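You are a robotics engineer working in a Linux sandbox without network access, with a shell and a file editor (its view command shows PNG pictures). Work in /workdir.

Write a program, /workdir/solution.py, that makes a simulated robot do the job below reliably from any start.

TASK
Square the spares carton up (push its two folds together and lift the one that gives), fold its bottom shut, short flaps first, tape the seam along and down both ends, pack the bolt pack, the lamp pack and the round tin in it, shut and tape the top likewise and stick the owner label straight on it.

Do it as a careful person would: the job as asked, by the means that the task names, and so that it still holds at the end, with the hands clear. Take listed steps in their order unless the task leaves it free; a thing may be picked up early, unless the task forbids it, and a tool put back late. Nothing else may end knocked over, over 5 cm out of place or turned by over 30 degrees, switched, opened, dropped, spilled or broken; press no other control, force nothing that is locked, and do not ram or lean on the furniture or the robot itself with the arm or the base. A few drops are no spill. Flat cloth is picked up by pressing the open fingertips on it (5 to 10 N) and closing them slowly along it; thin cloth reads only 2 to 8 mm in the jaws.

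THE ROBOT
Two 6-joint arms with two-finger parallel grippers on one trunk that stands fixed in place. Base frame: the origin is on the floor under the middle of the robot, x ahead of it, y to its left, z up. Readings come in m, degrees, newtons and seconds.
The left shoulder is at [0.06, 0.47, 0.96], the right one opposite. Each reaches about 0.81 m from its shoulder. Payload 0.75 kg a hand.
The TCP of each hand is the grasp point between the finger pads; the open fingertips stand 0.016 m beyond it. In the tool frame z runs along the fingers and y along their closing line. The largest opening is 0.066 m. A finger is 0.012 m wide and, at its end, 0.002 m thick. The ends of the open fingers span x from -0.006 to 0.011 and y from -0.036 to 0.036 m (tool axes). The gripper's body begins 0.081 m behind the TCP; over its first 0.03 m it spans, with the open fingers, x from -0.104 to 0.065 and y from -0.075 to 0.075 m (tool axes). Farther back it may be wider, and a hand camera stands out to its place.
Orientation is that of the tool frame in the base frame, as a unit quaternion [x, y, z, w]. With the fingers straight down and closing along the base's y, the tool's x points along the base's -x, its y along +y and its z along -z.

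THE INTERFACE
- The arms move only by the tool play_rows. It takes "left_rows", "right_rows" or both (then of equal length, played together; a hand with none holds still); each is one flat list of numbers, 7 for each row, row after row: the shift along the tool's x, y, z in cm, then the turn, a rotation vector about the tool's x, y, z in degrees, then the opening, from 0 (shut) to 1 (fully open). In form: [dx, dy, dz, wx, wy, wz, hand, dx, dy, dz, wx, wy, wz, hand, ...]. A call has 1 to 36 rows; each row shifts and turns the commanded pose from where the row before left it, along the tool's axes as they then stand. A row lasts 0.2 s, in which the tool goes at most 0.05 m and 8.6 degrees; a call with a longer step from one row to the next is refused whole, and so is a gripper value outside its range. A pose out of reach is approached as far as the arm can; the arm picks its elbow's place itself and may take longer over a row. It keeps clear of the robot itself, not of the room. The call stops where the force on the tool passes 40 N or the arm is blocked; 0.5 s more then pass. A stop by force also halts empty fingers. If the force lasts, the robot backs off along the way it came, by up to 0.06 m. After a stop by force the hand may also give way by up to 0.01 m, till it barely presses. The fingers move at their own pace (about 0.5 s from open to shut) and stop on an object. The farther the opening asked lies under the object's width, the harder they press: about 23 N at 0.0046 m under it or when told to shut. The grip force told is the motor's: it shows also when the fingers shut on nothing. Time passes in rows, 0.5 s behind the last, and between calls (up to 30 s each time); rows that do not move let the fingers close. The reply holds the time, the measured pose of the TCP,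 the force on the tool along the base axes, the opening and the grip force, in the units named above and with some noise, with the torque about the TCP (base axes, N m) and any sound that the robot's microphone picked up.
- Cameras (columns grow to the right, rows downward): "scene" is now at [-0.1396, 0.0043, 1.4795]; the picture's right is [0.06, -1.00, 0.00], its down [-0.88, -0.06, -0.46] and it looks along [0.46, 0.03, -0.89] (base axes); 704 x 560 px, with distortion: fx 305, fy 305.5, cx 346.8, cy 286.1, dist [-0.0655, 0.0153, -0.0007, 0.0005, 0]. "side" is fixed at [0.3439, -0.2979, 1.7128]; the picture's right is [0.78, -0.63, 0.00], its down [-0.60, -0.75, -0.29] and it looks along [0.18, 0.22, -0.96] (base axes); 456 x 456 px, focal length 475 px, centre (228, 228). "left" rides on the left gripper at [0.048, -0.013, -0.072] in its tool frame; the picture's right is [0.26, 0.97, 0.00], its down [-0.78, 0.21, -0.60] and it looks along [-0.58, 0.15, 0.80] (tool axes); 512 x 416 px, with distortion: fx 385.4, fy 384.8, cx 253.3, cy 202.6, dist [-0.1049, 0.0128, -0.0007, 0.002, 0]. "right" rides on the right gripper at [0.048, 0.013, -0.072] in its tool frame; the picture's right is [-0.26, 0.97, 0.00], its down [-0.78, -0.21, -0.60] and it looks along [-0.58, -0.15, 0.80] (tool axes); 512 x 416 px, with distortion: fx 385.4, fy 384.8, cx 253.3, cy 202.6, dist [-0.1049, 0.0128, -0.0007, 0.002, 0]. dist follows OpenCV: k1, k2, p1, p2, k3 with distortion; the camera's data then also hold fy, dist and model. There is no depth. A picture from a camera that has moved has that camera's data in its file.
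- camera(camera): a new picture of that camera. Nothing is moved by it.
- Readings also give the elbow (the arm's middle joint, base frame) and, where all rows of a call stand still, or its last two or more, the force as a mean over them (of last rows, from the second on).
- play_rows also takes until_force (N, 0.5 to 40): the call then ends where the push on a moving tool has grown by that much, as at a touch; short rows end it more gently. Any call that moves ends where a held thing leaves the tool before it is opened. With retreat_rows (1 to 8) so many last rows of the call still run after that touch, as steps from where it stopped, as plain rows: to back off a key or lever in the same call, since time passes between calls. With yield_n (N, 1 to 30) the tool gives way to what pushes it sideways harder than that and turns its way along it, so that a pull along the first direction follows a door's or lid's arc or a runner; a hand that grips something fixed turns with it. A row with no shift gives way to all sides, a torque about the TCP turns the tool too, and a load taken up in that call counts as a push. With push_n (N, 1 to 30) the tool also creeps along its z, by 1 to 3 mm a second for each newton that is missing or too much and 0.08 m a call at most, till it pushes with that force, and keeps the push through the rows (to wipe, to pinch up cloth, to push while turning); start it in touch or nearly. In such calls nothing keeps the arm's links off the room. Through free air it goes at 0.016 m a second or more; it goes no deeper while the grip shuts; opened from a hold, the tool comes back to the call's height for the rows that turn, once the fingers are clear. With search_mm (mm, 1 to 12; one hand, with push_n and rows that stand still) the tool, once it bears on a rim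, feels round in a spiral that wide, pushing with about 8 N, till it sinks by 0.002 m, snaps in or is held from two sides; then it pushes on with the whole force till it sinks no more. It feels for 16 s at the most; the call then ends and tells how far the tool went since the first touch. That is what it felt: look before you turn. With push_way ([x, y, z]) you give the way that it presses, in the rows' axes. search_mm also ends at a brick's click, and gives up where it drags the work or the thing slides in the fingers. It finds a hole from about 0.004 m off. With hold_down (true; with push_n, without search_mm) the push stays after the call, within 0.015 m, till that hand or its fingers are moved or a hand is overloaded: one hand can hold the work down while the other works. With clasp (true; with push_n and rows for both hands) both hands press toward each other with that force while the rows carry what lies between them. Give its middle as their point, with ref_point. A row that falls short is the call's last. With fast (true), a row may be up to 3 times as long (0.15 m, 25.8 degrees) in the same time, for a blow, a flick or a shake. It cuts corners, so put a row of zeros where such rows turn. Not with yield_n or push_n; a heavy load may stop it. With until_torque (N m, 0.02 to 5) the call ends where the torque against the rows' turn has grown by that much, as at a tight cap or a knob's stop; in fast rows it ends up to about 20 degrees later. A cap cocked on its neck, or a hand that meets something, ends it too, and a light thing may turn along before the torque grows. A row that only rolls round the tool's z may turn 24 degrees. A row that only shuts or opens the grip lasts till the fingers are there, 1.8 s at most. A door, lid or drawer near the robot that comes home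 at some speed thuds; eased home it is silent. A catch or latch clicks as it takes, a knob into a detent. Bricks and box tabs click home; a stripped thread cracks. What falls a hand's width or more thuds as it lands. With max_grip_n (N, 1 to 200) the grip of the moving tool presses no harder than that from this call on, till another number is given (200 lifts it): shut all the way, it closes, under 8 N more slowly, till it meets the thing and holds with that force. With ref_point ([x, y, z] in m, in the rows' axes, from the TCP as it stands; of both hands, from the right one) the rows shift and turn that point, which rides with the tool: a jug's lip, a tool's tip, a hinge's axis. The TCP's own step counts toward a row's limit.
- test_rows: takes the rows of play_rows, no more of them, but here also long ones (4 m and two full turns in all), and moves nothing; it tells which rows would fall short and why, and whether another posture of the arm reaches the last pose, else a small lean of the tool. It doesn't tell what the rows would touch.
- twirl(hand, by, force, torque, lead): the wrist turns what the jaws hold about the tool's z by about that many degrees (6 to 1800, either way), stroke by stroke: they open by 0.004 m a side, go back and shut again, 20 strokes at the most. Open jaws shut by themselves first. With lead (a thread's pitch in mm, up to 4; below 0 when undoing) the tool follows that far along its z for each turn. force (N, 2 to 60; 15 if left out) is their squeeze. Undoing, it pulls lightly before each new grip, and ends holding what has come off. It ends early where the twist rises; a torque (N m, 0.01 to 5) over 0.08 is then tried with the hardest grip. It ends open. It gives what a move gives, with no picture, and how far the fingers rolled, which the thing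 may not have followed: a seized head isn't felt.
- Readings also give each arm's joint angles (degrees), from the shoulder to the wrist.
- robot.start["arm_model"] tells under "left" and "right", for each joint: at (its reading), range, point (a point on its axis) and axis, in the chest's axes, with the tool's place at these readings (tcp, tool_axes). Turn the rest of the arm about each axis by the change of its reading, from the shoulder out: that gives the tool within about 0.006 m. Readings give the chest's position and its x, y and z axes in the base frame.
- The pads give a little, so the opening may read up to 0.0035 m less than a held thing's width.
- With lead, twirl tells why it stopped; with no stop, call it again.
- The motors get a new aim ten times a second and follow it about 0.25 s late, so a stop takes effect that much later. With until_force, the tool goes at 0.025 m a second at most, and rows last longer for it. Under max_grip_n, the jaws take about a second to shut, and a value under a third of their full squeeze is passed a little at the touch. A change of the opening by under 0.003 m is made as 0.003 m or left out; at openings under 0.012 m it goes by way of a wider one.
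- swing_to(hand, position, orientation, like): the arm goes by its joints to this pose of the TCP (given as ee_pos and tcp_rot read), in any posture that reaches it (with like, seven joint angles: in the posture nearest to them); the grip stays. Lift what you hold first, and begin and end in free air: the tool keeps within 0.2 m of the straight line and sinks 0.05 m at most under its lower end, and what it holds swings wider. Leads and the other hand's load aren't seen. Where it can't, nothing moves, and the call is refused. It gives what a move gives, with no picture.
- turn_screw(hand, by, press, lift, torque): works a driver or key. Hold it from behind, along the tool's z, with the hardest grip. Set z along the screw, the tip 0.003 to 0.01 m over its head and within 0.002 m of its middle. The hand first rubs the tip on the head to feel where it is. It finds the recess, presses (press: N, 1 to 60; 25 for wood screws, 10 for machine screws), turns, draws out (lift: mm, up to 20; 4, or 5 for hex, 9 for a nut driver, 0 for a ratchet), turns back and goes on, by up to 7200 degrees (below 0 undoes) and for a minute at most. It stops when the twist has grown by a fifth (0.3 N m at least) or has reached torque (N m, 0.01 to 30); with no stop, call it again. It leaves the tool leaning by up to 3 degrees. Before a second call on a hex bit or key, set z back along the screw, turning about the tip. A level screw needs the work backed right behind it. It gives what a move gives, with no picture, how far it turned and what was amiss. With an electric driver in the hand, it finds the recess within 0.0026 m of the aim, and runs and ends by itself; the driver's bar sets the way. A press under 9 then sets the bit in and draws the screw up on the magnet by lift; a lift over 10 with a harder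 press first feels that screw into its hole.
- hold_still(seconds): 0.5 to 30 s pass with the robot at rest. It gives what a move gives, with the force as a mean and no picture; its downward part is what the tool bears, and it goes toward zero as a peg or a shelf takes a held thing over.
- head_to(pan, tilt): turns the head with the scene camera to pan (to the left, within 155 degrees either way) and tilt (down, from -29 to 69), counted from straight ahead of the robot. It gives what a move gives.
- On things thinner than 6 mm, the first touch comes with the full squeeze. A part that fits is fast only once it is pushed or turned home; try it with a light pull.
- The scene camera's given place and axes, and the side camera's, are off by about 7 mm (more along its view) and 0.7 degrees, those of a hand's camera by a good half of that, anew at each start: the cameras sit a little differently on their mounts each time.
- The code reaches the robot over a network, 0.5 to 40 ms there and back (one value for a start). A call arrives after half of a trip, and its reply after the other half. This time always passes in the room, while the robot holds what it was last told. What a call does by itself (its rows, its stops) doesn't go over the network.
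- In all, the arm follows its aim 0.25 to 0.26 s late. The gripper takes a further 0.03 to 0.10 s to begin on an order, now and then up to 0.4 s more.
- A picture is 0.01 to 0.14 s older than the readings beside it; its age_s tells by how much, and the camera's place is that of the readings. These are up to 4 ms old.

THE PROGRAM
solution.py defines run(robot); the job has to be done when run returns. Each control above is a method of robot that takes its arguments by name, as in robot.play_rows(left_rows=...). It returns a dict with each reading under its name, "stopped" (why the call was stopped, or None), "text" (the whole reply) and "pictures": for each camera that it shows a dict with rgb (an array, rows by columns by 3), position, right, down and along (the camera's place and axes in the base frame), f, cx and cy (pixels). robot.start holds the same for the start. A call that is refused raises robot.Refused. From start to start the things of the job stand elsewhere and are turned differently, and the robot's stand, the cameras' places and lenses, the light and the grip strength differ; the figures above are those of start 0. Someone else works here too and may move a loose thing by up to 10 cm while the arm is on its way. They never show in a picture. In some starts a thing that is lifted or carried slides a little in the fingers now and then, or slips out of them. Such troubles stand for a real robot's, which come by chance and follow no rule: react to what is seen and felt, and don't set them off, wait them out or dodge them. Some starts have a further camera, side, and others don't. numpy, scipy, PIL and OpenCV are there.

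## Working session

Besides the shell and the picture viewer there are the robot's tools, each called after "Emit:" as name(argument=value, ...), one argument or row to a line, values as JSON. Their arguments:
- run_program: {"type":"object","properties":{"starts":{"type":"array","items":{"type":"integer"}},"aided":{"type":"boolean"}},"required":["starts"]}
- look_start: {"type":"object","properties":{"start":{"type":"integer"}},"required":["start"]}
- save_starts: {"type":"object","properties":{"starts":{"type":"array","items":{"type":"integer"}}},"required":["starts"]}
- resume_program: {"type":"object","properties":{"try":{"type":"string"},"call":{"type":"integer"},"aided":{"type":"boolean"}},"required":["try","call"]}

Start 0 reads:
t: 0.0
left_ee_pos: [0.394, 0.3001, 0.977]
left_tcp_rot: [0.001, 1.0, 0.004, -0.01]
left_force: [-0.2, -0.2, -1.0]
left_moment: [0.04, -0.01, -0.01]
left_gripper_width: 0.0659
left_grasp_force: 0.0
left_joint angles: [26.9, 5.6, 0.0, 99.1, 0.1, 76.5, 26.7]
left_elbow: [0.139, 0.43, 1.2531]
right_ee_pos: [0.2843, -0.0427, 1.0125]
right_tcp_rot: [-0.004, 1.0, -0.009, -0.005]
right_force: [-0.7, -0.1, 0.3]
right_moment: [-0.01, -0.01, -0.05]
right_gripper_width: 0.0659
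right_grasp_force: 0.1
right_joint angles: [62.3, 26.6, 0.0, 61.5, 0.1, 93.3, 61.9]
right_elbow: [0.147, -0.304, 1.2019]
chest position: [0.0, -0.0002, 0.96]
chest axes: [[1.0, 0.0, 0.0], [0.0, 1.0, 0.0], [0.0, 0.0, 1.0]]
head pan, tilt: [3.7, 62.5]
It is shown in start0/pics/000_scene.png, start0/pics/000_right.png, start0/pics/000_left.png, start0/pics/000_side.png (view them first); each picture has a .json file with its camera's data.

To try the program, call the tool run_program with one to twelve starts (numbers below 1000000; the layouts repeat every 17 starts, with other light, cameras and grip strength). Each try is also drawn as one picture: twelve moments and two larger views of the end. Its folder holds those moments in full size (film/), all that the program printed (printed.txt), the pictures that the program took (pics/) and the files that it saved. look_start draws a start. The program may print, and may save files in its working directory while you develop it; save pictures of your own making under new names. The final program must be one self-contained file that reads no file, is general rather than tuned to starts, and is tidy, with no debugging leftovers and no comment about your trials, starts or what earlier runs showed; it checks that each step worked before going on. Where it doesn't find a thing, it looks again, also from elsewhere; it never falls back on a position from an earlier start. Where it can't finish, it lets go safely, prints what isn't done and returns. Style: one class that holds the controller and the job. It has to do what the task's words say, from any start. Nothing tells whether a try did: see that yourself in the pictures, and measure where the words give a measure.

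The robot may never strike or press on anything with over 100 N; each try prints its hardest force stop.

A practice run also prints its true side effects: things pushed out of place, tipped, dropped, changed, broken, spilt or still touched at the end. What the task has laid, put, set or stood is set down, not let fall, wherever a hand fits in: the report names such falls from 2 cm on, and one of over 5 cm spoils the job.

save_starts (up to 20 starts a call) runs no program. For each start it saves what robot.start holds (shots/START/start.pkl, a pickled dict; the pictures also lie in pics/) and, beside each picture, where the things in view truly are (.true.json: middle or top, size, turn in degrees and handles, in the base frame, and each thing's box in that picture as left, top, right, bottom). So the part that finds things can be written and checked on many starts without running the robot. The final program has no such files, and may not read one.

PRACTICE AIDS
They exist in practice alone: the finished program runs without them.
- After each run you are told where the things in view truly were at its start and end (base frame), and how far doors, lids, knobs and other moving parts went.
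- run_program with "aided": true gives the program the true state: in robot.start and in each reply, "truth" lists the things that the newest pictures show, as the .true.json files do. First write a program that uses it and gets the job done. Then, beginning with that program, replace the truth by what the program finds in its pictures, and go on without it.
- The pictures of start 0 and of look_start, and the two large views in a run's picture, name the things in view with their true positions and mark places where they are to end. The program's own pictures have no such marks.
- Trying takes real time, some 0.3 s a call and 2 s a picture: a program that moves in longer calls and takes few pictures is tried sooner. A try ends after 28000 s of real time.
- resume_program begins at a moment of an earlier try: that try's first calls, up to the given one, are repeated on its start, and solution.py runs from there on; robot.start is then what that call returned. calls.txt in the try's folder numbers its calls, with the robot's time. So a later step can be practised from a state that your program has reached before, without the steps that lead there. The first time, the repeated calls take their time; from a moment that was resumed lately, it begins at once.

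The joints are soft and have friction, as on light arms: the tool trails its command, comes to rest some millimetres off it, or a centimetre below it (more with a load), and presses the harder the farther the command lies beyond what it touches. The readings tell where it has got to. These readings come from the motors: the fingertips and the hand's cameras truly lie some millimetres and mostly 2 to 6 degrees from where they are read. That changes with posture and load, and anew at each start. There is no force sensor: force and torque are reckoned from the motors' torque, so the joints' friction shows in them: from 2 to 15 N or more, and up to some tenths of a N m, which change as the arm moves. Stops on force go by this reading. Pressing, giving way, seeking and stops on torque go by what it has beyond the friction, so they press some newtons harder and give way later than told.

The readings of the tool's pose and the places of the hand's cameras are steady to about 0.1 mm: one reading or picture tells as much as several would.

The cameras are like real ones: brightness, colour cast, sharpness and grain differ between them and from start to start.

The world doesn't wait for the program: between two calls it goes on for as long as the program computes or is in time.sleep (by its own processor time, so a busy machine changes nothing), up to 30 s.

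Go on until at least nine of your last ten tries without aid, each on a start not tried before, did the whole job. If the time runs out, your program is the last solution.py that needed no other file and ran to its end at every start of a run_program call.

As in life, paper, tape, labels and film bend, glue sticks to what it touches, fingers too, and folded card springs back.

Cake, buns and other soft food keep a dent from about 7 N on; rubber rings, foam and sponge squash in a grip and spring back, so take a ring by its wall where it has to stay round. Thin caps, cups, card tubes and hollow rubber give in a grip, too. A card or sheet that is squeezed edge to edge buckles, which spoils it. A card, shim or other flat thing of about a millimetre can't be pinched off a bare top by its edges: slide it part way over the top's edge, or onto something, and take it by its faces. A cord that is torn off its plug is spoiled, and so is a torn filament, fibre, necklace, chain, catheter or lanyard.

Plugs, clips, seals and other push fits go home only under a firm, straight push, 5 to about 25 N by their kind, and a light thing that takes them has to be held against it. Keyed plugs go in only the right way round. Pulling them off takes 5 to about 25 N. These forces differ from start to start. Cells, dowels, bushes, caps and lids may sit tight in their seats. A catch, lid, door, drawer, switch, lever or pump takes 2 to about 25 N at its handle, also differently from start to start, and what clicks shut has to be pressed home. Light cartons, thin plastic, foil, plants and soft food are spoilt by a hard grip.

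```bash
cd /workdir; ls -laR . | head -50; nproc; free -g; python3 -c "import cv2, numpy, scipy; print(cv2.__version__, numpy.__version__, scipy.__version__)"; for f in start0/pics/*.json; do echo $f; cat $f; echo; done
```

```text
.:
total 16
drwxr-xr-x  4 agent agent 4096 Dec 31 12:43 .
drwxr-xr-x 22 root  root  4096 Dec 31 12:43 ..
drwxr-xr-x  2 agent agent 4096 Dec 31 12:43 pics
drwxr-xr-x  3 agent agent 4096 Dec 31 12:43 start0

./pics:
total 8
drwxr-xr-x 2 agent agent 4096 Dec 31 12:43 .
drwxr-xr-x 4 agent agent 4096 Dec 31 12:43 ..

./start0:
total 12
drwxr-xr-x 3 agent agent 4096 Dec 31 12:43 .
drwxr-xr-x 4 agent agent 4096 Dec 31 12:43 ..
drwxr-xr-x 2 agent agent 4096 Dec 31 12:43 pics

./start0/pics:
total 1560
drwxr-xr-x 2 agent agent   4096 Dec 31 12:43 .
drwxr-xr-x 3 agent agent   4096 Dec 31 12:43 ..
-rw-r--r-- 1 agent agent    275 Jan  1  1970 000_left.json
-rw-r--r-- 1 agent agent 289262 Jan  1  1970 000_left.png
-rw-r--r-- 1 agent agent    278 Jan  1  1970 000_right.json
-rw-r--r-- 1 agent agent 346621 Jan  1  1970 000_right.png
-rw-r--r-- 1 agent agent    276 Jan  1  1970 000_scene.json
-rw-r--r-- 1 agent agent 572706 Jan  1  1970 000_scene.png
-rw-r--r-- 1 agent agent    199 Jan  1  1970 000_side.json
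-rw-r--r-- 1 agent agent 359344 Jan  1  1970 000_side.png
2
               total        used        free      shared  buff/cache   available
Mem:               3           0           3           0           0           3
Swap:              0           0           0
4.12.0 2.3.5 1.16.1
start0/pics/000_left.json
{"position": [0.3472, 0.2875, 1.0516], "right": [-0.2547, 0.9669, 0.0129], "down": [0.7866, 0.1994, 0.5844], "along": [0.5624, 0.159, -0.8114], "f": 385.4, "cx": 253.3, "cy": 202.6, "fy": 384.8, "dist": [-0.1049, 0.0128, -0.0007, 0.002, 0], "model": "radial", "age_s": 0.028}
start0/pics/000_right.json
{"position": [0.2372, -0.0286, 1.0847], "right": [0.2479, 0.9686, -0.0209], "down": [0.7833, -0.1878, 0.5925], "along": [0.5699, -0.1633, -0.8054], "f": 385.4, "cx": 253.3, "cy": 202.6, "fy": 384.8, "dist": [-0.1049, 0.0128, -0.0007, 0.002, 0], "model": "radial", "age_s": 0.04}
start0/pics/000_scene.json
{"position": [-0.1396, 0.0043, 1.4795], "right": [0.0649, -0.9979, 0.0], "down": [-0.8848, -0.0576, -0.4624], "along": [0.4615, 0.03, -0.8866], "f": 305.0, "cx": 346.8, "cy": 286.1, "fy": 305.5, "dist": [-0.0655, 0.0153, -0.0007, 0.0005, 0], "model": "radial", "age_s": 0.031}
start0/pics/000_side.json
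{"position": [0.3439, -0.2979, 1.7128], "right": [0.7798, -0.6261, 0.0], "down": [-0.5997, -0.7469, -0.2873], "along": [0.1799, 0.2241, -0.9578], "f": 475.4, "cx": 228.0, "cy": 228.0, "age_s": 0.043}
```

View /workdir/start0/pics/000_scene.png

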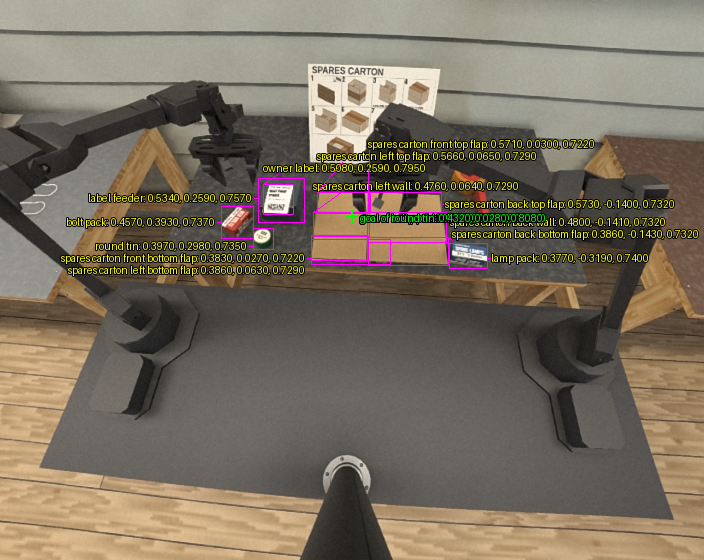

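View /workdir/start0/pics/000_side.png

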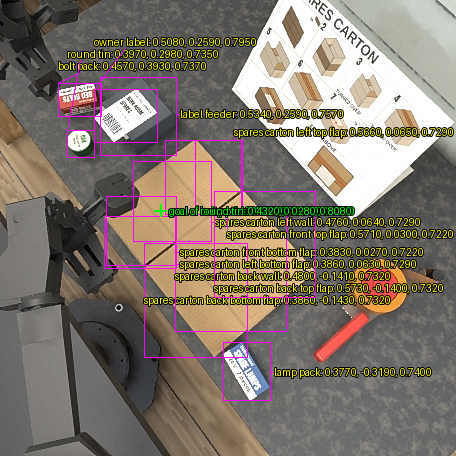

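View /workdir/start0/pics/000_left.png

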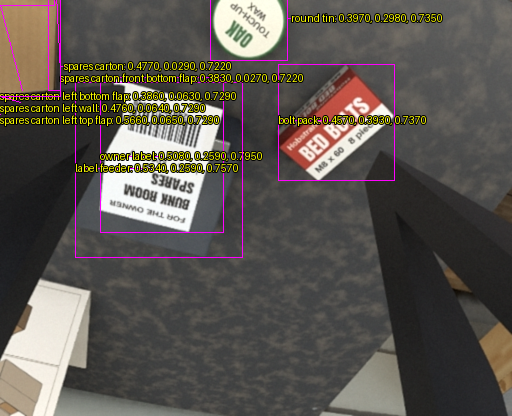

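View /workdir/start0/pics/000_right.png

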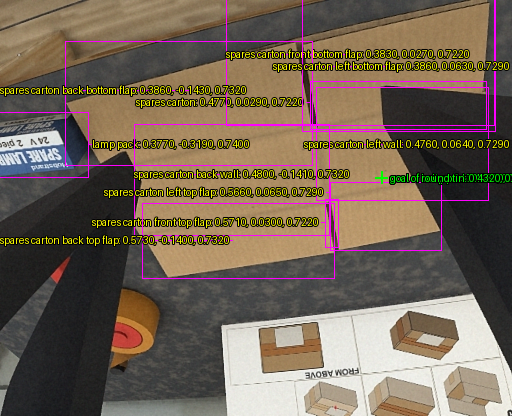

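Emit:
save_starts(
  starts=[0,1,2,3,4,5,6,7,8,9,10,11,12,13,14,15,16],
)

```text
shots/0: start.pkl, pics/000_scene.true.json, pics/000_right.true.json, pics/000_left.true.json, pics/000_side.true.json
shots/1: start.pkl, pics/000_scene.true.json, pics/000_right.true.json, pics/000_left.true.json, pics/000_side.true.json
shots/2: start.pkl, pics/000_scene.true.json, pics/000_right.true.json, pics/000_left.true.json, pics/000_side.true.json
shots/3: start.pkl, pics/000_scene.true.json, pics/000_right.true.json, pics/000_left.true.json, pics/000_side.true.json
shots/4: start.pkl, pics/000_scene.true.json, pics/000_right.true.json, pics/000_left.true.json, pics/000_side.true.json
shots/5: start.pkl, pics/000_scene.true.json, pics/000_right.true.json, pics/000_left.true.json, pics/000_side.true.json
shots/6: start.pkl, pics/000_scene.true.json, pics/000_right.true.json, pics/000_left.true.json, pics/000_side.true.json
shots/7: start.pkl, pics/000_scene.true.json, pics/000_right.true.json, pics/000_left.true.json, pics/000_side.true.json
shots/8: start.pkl, pics/000_scene.true.json, pics/000_right.true.json, pics/000_left.true.json, pics/000_side.true.json
shots/9: start.pkl, pics/000_scene.true.json, pics/000_right.true.json, pics/000_left.true.json, pics/000_side.true.json
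shots/10: start.pkl, pics/000_scene.true.json, pics/000_right.true.json, pics/000_left.true.json, pics/000_side.true.json
shots/11: start.pkl, pics/000_scene.true.json, pics/000_right.true.json, pics/000_left.true.json, pics/000_side.true.json
shots/12: start.pkl, pics/000_scene.true.json, pics/000_right.true.json, pics/000_left.true.json, pics/000_side.true.json
shots/13: start.pkl, pics/000_scene.true.json, pics/000_right.true.json, pics/000_left.true.json, pics/000_side.true.json
shots/14: start.pkl, pics/000_scene.true.json, pics/000_right.true.json, pics/000_left.true.json, pics/000_side.true.json
shots/15: start.pkl, pics/000_scene.true.json, pics/000_right.true.json, pics/000_left.true.json, pics/000_side.true.json
shots/16: start.pkl, pics/000_scene.true.json, pics/000_right.true.json, pics/000_left.true.json, pics/000_side.true.json
```

```bash
cd /workdir; ls -R shots/0; cat shots/0/pics/000_scene.true.json; echo; cat shots/0/pics/000_side.true.json; python3 - <<'E'
import pickle
s=pickle.load(open('shots/0/start.pkl','rb'))
for k,v in s.items():
    if k!='pictures': print(k,':',v)
for k,v in s['pictures'].items(): print(k,{a:(b if a!='rgb' else b.shape) for a,b in v.items()})
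E
```

```text
shots/0:
pics
start.pkl

shots/0/pics:
000_left.json
000_left.png
000_left.true.json
000_right.json
000_right.png
000_right.true.json
000_scene.json
000_scene.png
000_scene.true.json
000_side.json
000_side.png
000_side.true.json
{"time_s": 0.0, "things": [{"name": "spares carton", "centre": [0.477, 0.029, 0.722], "size": [0.24, 0.101, 0.004], "yaw": -89.0, "tilt": 0, "foot_top_z": [0.72, 0.723]}, {"name": "bolt pack", "centre": [0.457, 0.393, 0.737], "size": [0.085, 0.05, 0.035], "yaw": 155.0, "tilt": 0, "foot_top_z": [0.72, 0.755], "box": [221, 206, 253, 238]}, {"name": "spares carton inside", "top": [0.432, 0.028, 0.808], "size": [0.228, 0.158], "yaw": -89.0}, {"name": "lamp pack", "centre": [0.377, -0.319, 0.74], "size": [0.1, 0.046, 0.04], "yaw": -97.0, "tilt": 0, "foot_top_z": [0.72, 0.76], "box": [449, 243, 487, 268]}, {"name": "round tin", "centre": [0.397, 0.298, 0.735], "size": [0.055, 0.055, 0.031], "yaw": -112.0, "tilt": 0, "foot_top_z": [0.72, 0.751], "box": [253, 228, 273, 249]}, {"name": "owner label", "centre": [0.508, 0.259, 0.795], "size": [0.076, 0.114, 0.0], "yaw": -90.0, "tilt": 0, "foot_top_z": [0.794, 0.796], "box": [263, 184, 293, 214]}, {"name": "label feeder", "centre": [0.534, 0.259, 0.757], "size": [0.12, 0.118, 0.075], "yaw": -90.0, "tilt": 0, "foot_top_z": [0.72, 0.795], "box": [258, 178, 304, 222]}, {"name": "spares carton front bottom flap", "centre": [0.383, 0.027, 0.722], "handles": [[0.348, 0.066, 0.722]], "moves": "turns", "axis": [-0.02, 1.0, 0.0], "pivot": [0.426, 0.028, 0.722], "now": 0.0, "shut_open": [90.0, 0.0], "box": [311, 239, 390, 264]}, {"name": "spares carton back bottom flap", "centre": [0.386, -0.143, 0.732], "handles": [[0.352, -0.182, 0.732]], "moves": "turns", "axis": [0.02, -1.0, 0.0], "pivot": [0.429, -0.142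, 0.732], "now": 0.0, "shut_open": [90.0, 0.0], "box": [368, 237, 448, 265]}, {"name": "spares carton left bottom flap", "centre": [0.386, 0.063, 0.729], "handles": [[0.352, 0.035, 0.73]], "moves": "turns", "axis": [0.02, -1.0, 0.03], "pivot": [0.43, 0.063, 0.729], "now": 0.0, "shut_open": [90.0, 0.0], "box": [311, 235, 367, 260]}, {"name": "spares carton left wall", "centre": [0.476, 0.064, 0.729], "moves": "turns", "axis": [-1.0, -0.02, 0.0], "pivot": [0.478, -0.021, 0.73], "now": 2.0, "shut_open": [90.0, 0.0], "box": [313, 212, 369, 236]}, {"name": "spares carton back wall", "centre": [0.48, -0.141, 0.732], "moves": "turns", "axis": [-1.0, -0.02, 0.0], "pivot": [0.482, -0.261, 0.73], "now": 178.0, "shut_open": [90.0, 0.0], "box": [367, 212, 446, 242]}, {"name": "spares carton left top flap", "centre": [0.566, 0.065, 0.729], "handles": [[0.601, 0.066, 0.729]], "moves": "turns", "axis": [-0.02, 1.0, -0.03], "pivot": [0.523, 0.065, 0.729], "now": 0.0, "shut_open": [90.0, 0.0], "box": [317, 192, 368, 213]}, {"name": "spares carton front top flap", "centre": [0.571, 0.03, 0.722], "handles": [[0.605, 0.031, 0.722]], "moves": "turns", "axis": [0.02, -1.0, 0.0], "pivot": [0.528, 0.03, 0.722], "now": 0.0, "shut_open": [90.0, 0.0], "box": [368, 194, 370, 212]}, {"name": "spares carton back top flap", "centre": [0.573, -0.14, 0.732], "handles": [[0.608, -0.139, 0.732]], "moves": "turns", "axis": [-0.02, 1.0, 0.0], "pivot": [0.53, -0.14, 0.732], "now": 0.0, "shut_open": [90.0, 0.0], "box": [369, 192, 441, 215]}]}
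{"time_s": 0.0, "things": [{"name": "spares carton", "centre": [0.477, 0.029, 0.722], "size": [0.24, 0.101, 0.004], "yaw": -89.0, "tilt": 0, "foot_top_z": [0.72, 0.723]}, {"name": "bolt pack", "centre": [0.457, 0.393, 0.737], "size": [0.085, 0.05, 0.035], "yaw": 155.0, "tilt": 0, "foot_top_z": [0.72, 0.755], "box": [58, 83, 101, 116]}, {"name": "spares carton inside", "top": [0.432, 0.028, 0.808], "size": [0.228, 0.158], "yaw": -89.0}, {"name": "lamp pack", "centre": [0.377, -0.319, 0.74], "size": [0.1, 0.046, 0.04], "yaw": -97.0, "tilt": 0, "foot_top_z": [0.72, 0.76], "box": [223, 342, 270, 400]}, {"name": "round tin", "centre": [0.397, 0.298, 0.735], "size": [0.055, 0.055, 0.031], "yaw": -112.0, "tilt": 0, "foot_top_z": [0.72, 0.751], "box": [67, 130, 94, 157]}, {"name": "owner label", "centre": [0.508, 0.259, 0.795], "size": [0.076, 0.114, 0.0], "yaw": -90.0, "tilt": 0, "foot_top_z": [0.794, 0.796], "box": [94, 89, 157, 142]}, {"name": "label feeder", "centre": [0.534, 0.259, 0.757], "size": [0.12, 0.118, 0.075], "yaw": -90.0, "tilt": 0, "foot_top_z": [0.72, 0.795], "box": [100, 77, 176, 155]}, {"name": "spares carton front bottom flap", "centre": [0.383, 0.027, 0.722], "handles": [[0.348, 0.066, 0.722]], "moves": "turns", "axis": [-0.02, 1.0, 0.0], "pivot": [0.426, 0.028, 0.722], "now": 0.0, "shut_open": [90.0, 0.0], "box": [104, 216, 176, 268]}, {"name": "spares carton back bottom flap", "centre": [0.386, -0.143, 0.732], "handles": [[0.352, -0.182, 0.732]], "moves": "turns", "axis": [0.02, -1.0, 0.0], "pivot": [0.429, -0.142, 0.732], "now": 0.0, "shut_open": [90.0, 0.0], "box": [144, 243, 247, 357]}, {"name": "spares carton left bottom flap", "centre": [0.386, 0.063, 0.729], "handles": [[0.352, 0.035, 0.73]], "moves": "turns", "axis": [0.02, -1.0, 0.03], "pivot": [0.43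, 0.063, 0.729], "now": 0.0, "shut_open": [90.0, 0.0], "box": [106, 196, 176, 265]}, {"name": "spares carton left wall", "centre": [0.476, 0.064, 0.729], "moves": "turns", "axis": [-1.0, -0.02, 0.0], "pivot": [0.478, -0.021, 0.73], "now": 2.0, "shut_open": [90.0, 0.0], "box": [133, 161, 211, 241]}, {"name": "spares carton back wall", "centre": [0.48, -0.141, 0.732], "moves": "turns", "axis": [-1.0, -0.02, 0.0], "pivot": [0.482, -0.261, 0.73], "now": 178.0, "shut_open": [90.0, 0.0], "box": [175, 214, 286, 331]}, {"name": "spares carton left top flap", "centre": [0.566, 0.065, 0.729], "handles": [[0.601, 0.066, 0.729]], "moves": "turns", "axis": [-0.02, 1.0, -0.03], "pivot": [0.523, 0.065, 0.729], "now": 0.0, "shut_open": [90.0, 0.0], "box": [165, 140, 241, 214]}, {"name": "spares carton front top flap", "centre": [0.571, 0.03, 0.722], "handles": [[0.605, 0.031, 0.722]], "moves": "turns", "axis": [0.02, -1.0, 0.0], "pivot": [0.528, 0.03, 0.722], "now": 0.0, "shut_open": [90.0, 0.0], "box": [195, 140, 242, 214]}, {"name": "spares carton back top flap", "centre": [0.573, -0.14, 0.732], "handles": [[0.608, -0.139, 0.732]], "moves": "turns", "axis": [-0.02, 1.0, 0.0], "pivot": [0.53, -0.14, 0.732], "now": 0.0, "shut_open": [90.0, 0.0], "box": [214, 191, 315, 297]}]}stopped : None
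text : t: 0.0
left_ee_pos: [0.394, 0.3001, 0.977]
left_tcp_rot: [0.001, 1.0, 0.004, -0.01]
left_force: [-0.2, -0.2, -1.0]
left_moment: [0.04, -0.01, -0.01]
left_gripper_width: 0.0659
left_grasp_force: 0.0
left_joint angles: [26.9, 5.6, 0.0, 99.1, 0.1, 76.5, 26.7]
left_elbow: [0.139, 0.43, 1.2531]
right_ee_pos: [0.2843, -0.0427, 1.0125]
right_tcp_rot: [-0.004, 1.0, -0.009, -0.005]
right_force: [-0.7, -0.1, 0.3]
right_moment: [-0.01, -0.01, -0.05]
right_gripper_width: 0.0659
right_grasp_force: 0.1
right_joint angles: [62.3, 26.6, 0.0, 61.5, 0.1, 93.3, 61.9]
right_elbow: [0.147, -0.304, 1.2019]
chest position: [0.0, -0.0002, 0.96]
chest axes: [[1.0, 0.0, 0.0], [0.0, 1.0, 0.0], [0.0, 0.0, 1.0]]
head pan, tilt: [3.7, 62.5]
t : 0.0
left_ee_pos : [0.394, 0.3001, 0.977]
left_tcp_rot : [0.001, 1.0, 0.004, -0.01]
left_force : [-0.2, -0.2, -1.0]
left_moment : [0.04, -0.01, -0.01]
left_gripper_width : 0.0659
left_grasp_force : 0.0
left_joint angles : [26.9, 5.6, 0.0, 99.1, 0.1, 76.5, 26.7]
left_elbow : [0.139, 0.43, 1.2531]
right_ee_pos : [0.2843, -0.0427, 1.0125]
right_tcp_rot : [-0.004, 1.0, -0.009, -0.005]
right_force : [-0.7, -0.1, 0.3]
right_moment : [-0.01, -0.01, -0.05]
right_gripper_width : 0.0659
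right_grasp_force : 0.1
right_joint angles : [62.3, 26.6, 0.0, 61.5, 0.1, 93.3, 61.9]
right_elbow : [0.147, -0.304, 1.2019]
chest position : [0.0, -0.0002, 0.96]
chest axes : [[1.0, 0.0, 0.0], [0.0, 1.0, 0.0], [0.0, 0.0, 1.0]]
head pan, tilt : [3.7, 62.5]
arm_model : {'left': {'at': [26.93, 5.62, 0.0, 99.06, 0.08, 76.53, 26.74], 'range': [[-175.0, 175.0], [-104.0, 70.0], [0.0, 0.0], [2.0, 178.0], [-175.0, 175.0], [-105.0, 126.0], [-175.0, 175.0]], 'point': [[0.06, 0.47, -0.048], [0.06, 0.47, 0.0], [0.06, 0.47, 0.0], [0.139, 0.4299, 0.2927], [0.3115, 0.3422, 0.2421], [0.3977, 0.2984, 0.2167], [0.3957, 0.2993, 0.112]], 'axis': [[0.0, 0.0, -1.0], [0.453, 0.8915, 0.0], [0.0, 0.0, 0.0], [0.453, 0.8915, 0.0], [-0.8624, 0.4382, 0.2534], [0.4527, 0.8917, -0.0013], [0.0193, -0.0083, 0.9998]], 'slides': [False, False, False, False, False, False, False], 'tcp': [0.394, 0.3001, 0.017], 'tool_axes': [[-0.9998, 0.0023, 0.0185], [0.0024, 1.0, 0.0083], [-0.0185, 0.0083, -0.9998]]}, 'right': {'at': [62.31, 26.56, 0.0, 61.46, 0.06, 93.27, 61.86], 'range': [[-175.0, 175.0], [-104.0, 70.0], [0.0, 0.0], [2.0, 178.0], [-175.0, 175.0], [-105.0, 126.0], [-175.0, 175.0]], 'point': [[0.06, -0.47, -0.0481], [0.06, -0.47, 0.0], [0.06, -0.47, 0.0], [0.1471, -0.304, 0.2417], [0.2399, -0.1271, 0.2486], [0.2864, -0.0386, 0.2521], [0.2852, -0.0406, 0.1474]], 'axis': [[0.0, 0.0, 1.0], [-0.8855, 0.4646, 0.0], [0.0, 0.0, 0.0], [-0.8855, 0.4646, 0.0], [0.4643, 0.885, 0.0346], [-0.8855, 0.4646, 0.001], [-0.0113, -0.0195, -0.9997]], 'slides': [False, False, False, False, False, False, False], 'tcp': [0.2842, -0.0424, 0.0524], 'tool_axes': [[-0.9999, -0.0071, 0.0107], [-0.0073, 0.9998, -0.0194], [-0.0105, -0.0195, -0.9998]]}}
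scene {'position': array([-0.1396,  0.0043,  1.4795]), 'right': array([ 0.0649, -0.9979,  0.    ]), 'down': array([-0.8848, -0.0576, -0.4624]), 'along': array([ 0.4615,  0.03  , -0.8866]), 'f': 305.0, 'cx': 346.8, 'cy': 286.1, 'fy': 305.5, 'dist': array([-0.0655,  0.0153, -0.0007,  0.0005,  0.    ]), 'model': 'radial', 'age_s': 0.031, 'rgb': (560, 704, 3)}
right {'position': array([ 0.2372, -0.0286,  1.0847]), 'right': array([ 0.2479,  0.9686, -0.0209]), 'down': array([ 0.7833, -0.1878,  0.5925]), 'along': array([ 0.5699, -0.1633, -0.8054]), 'f': 385.4, 'cx': 253.3, 'cy': 202.6, 'fy': 384.8, 'dist': array([-0.1049,  0.0128, -0.0007,  0.002 ,  0.    ]), 'model': 'radial', 'age_s': 0.04, 'rgb': (416, 512, 3)}
left {'position': array([0.3472, 0.2875, 1.0516]), 'right': array([-0.2547,  0.9669,  0.0129]), 'down': array([0.7866, 0.1994, 0.5844]), 'along': array([ 0.5624,  0.159 , -0.8114]), 'f': 385.4, 'cx': 253.3, 'cy': 202.6, 'fy': 384.8, 'dist': array([-0.1049,  0.0128, -0.0007,  0.002 ,  0.    ]), 'model': 'radial', 'age_s': 0.028, 'rgb': (416, 512, 3)}
side {'position': array([ 0.3439, -0.2979,  1.7128]), 'right': array([ 0.7798, -0.6261,  0.    ]), 'down': array([-0.5997, -0.7469, -0.2873]), 'along': array([ 0.1799,  0.2241, -0.9578]), 'f': 475.4, 'cx': 228.0, 'cy': 228.0, 'age_s': 0.043, 'rgb': (456, 456, 3)}
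```

```bash
cd /workdir; mkdir -p v; python3 - <<'E'
import cv2, numpy as np
a=cv2.imread('shots/0/pics/000_side.png')
cv2.imwrite('v/a.png',cv2.resize(a,None,fx=3,fy=3,interpolation=cv2.INTER_CUBIC))
ims=[cv2.imread(f'shots/{i}/pics/000_side.png') for i in range(16)]
print([i.shape for i in ims])
ims=[cv2.resize(i,(456,456)) for i in ims]
cv2.imwrite('v/b.png',np.vstack([np.hstack(ims[i*4:i*4+4]) for i in range(4)]))
E
```

```text
[(456, 456, 3), (456, 456, 3), (456, 456, 3), (456, 456, 3), (456, 456, 3), (456, 456, 3), (456, 456, 3), (456, 456, 3), (456, 456, 3), (456, 456, 3), (456, 456, 3), (456, 456, 3), (456, 456, 3), (456, 456, 3), (456, 456, 3), (456, 456, 3)]
```

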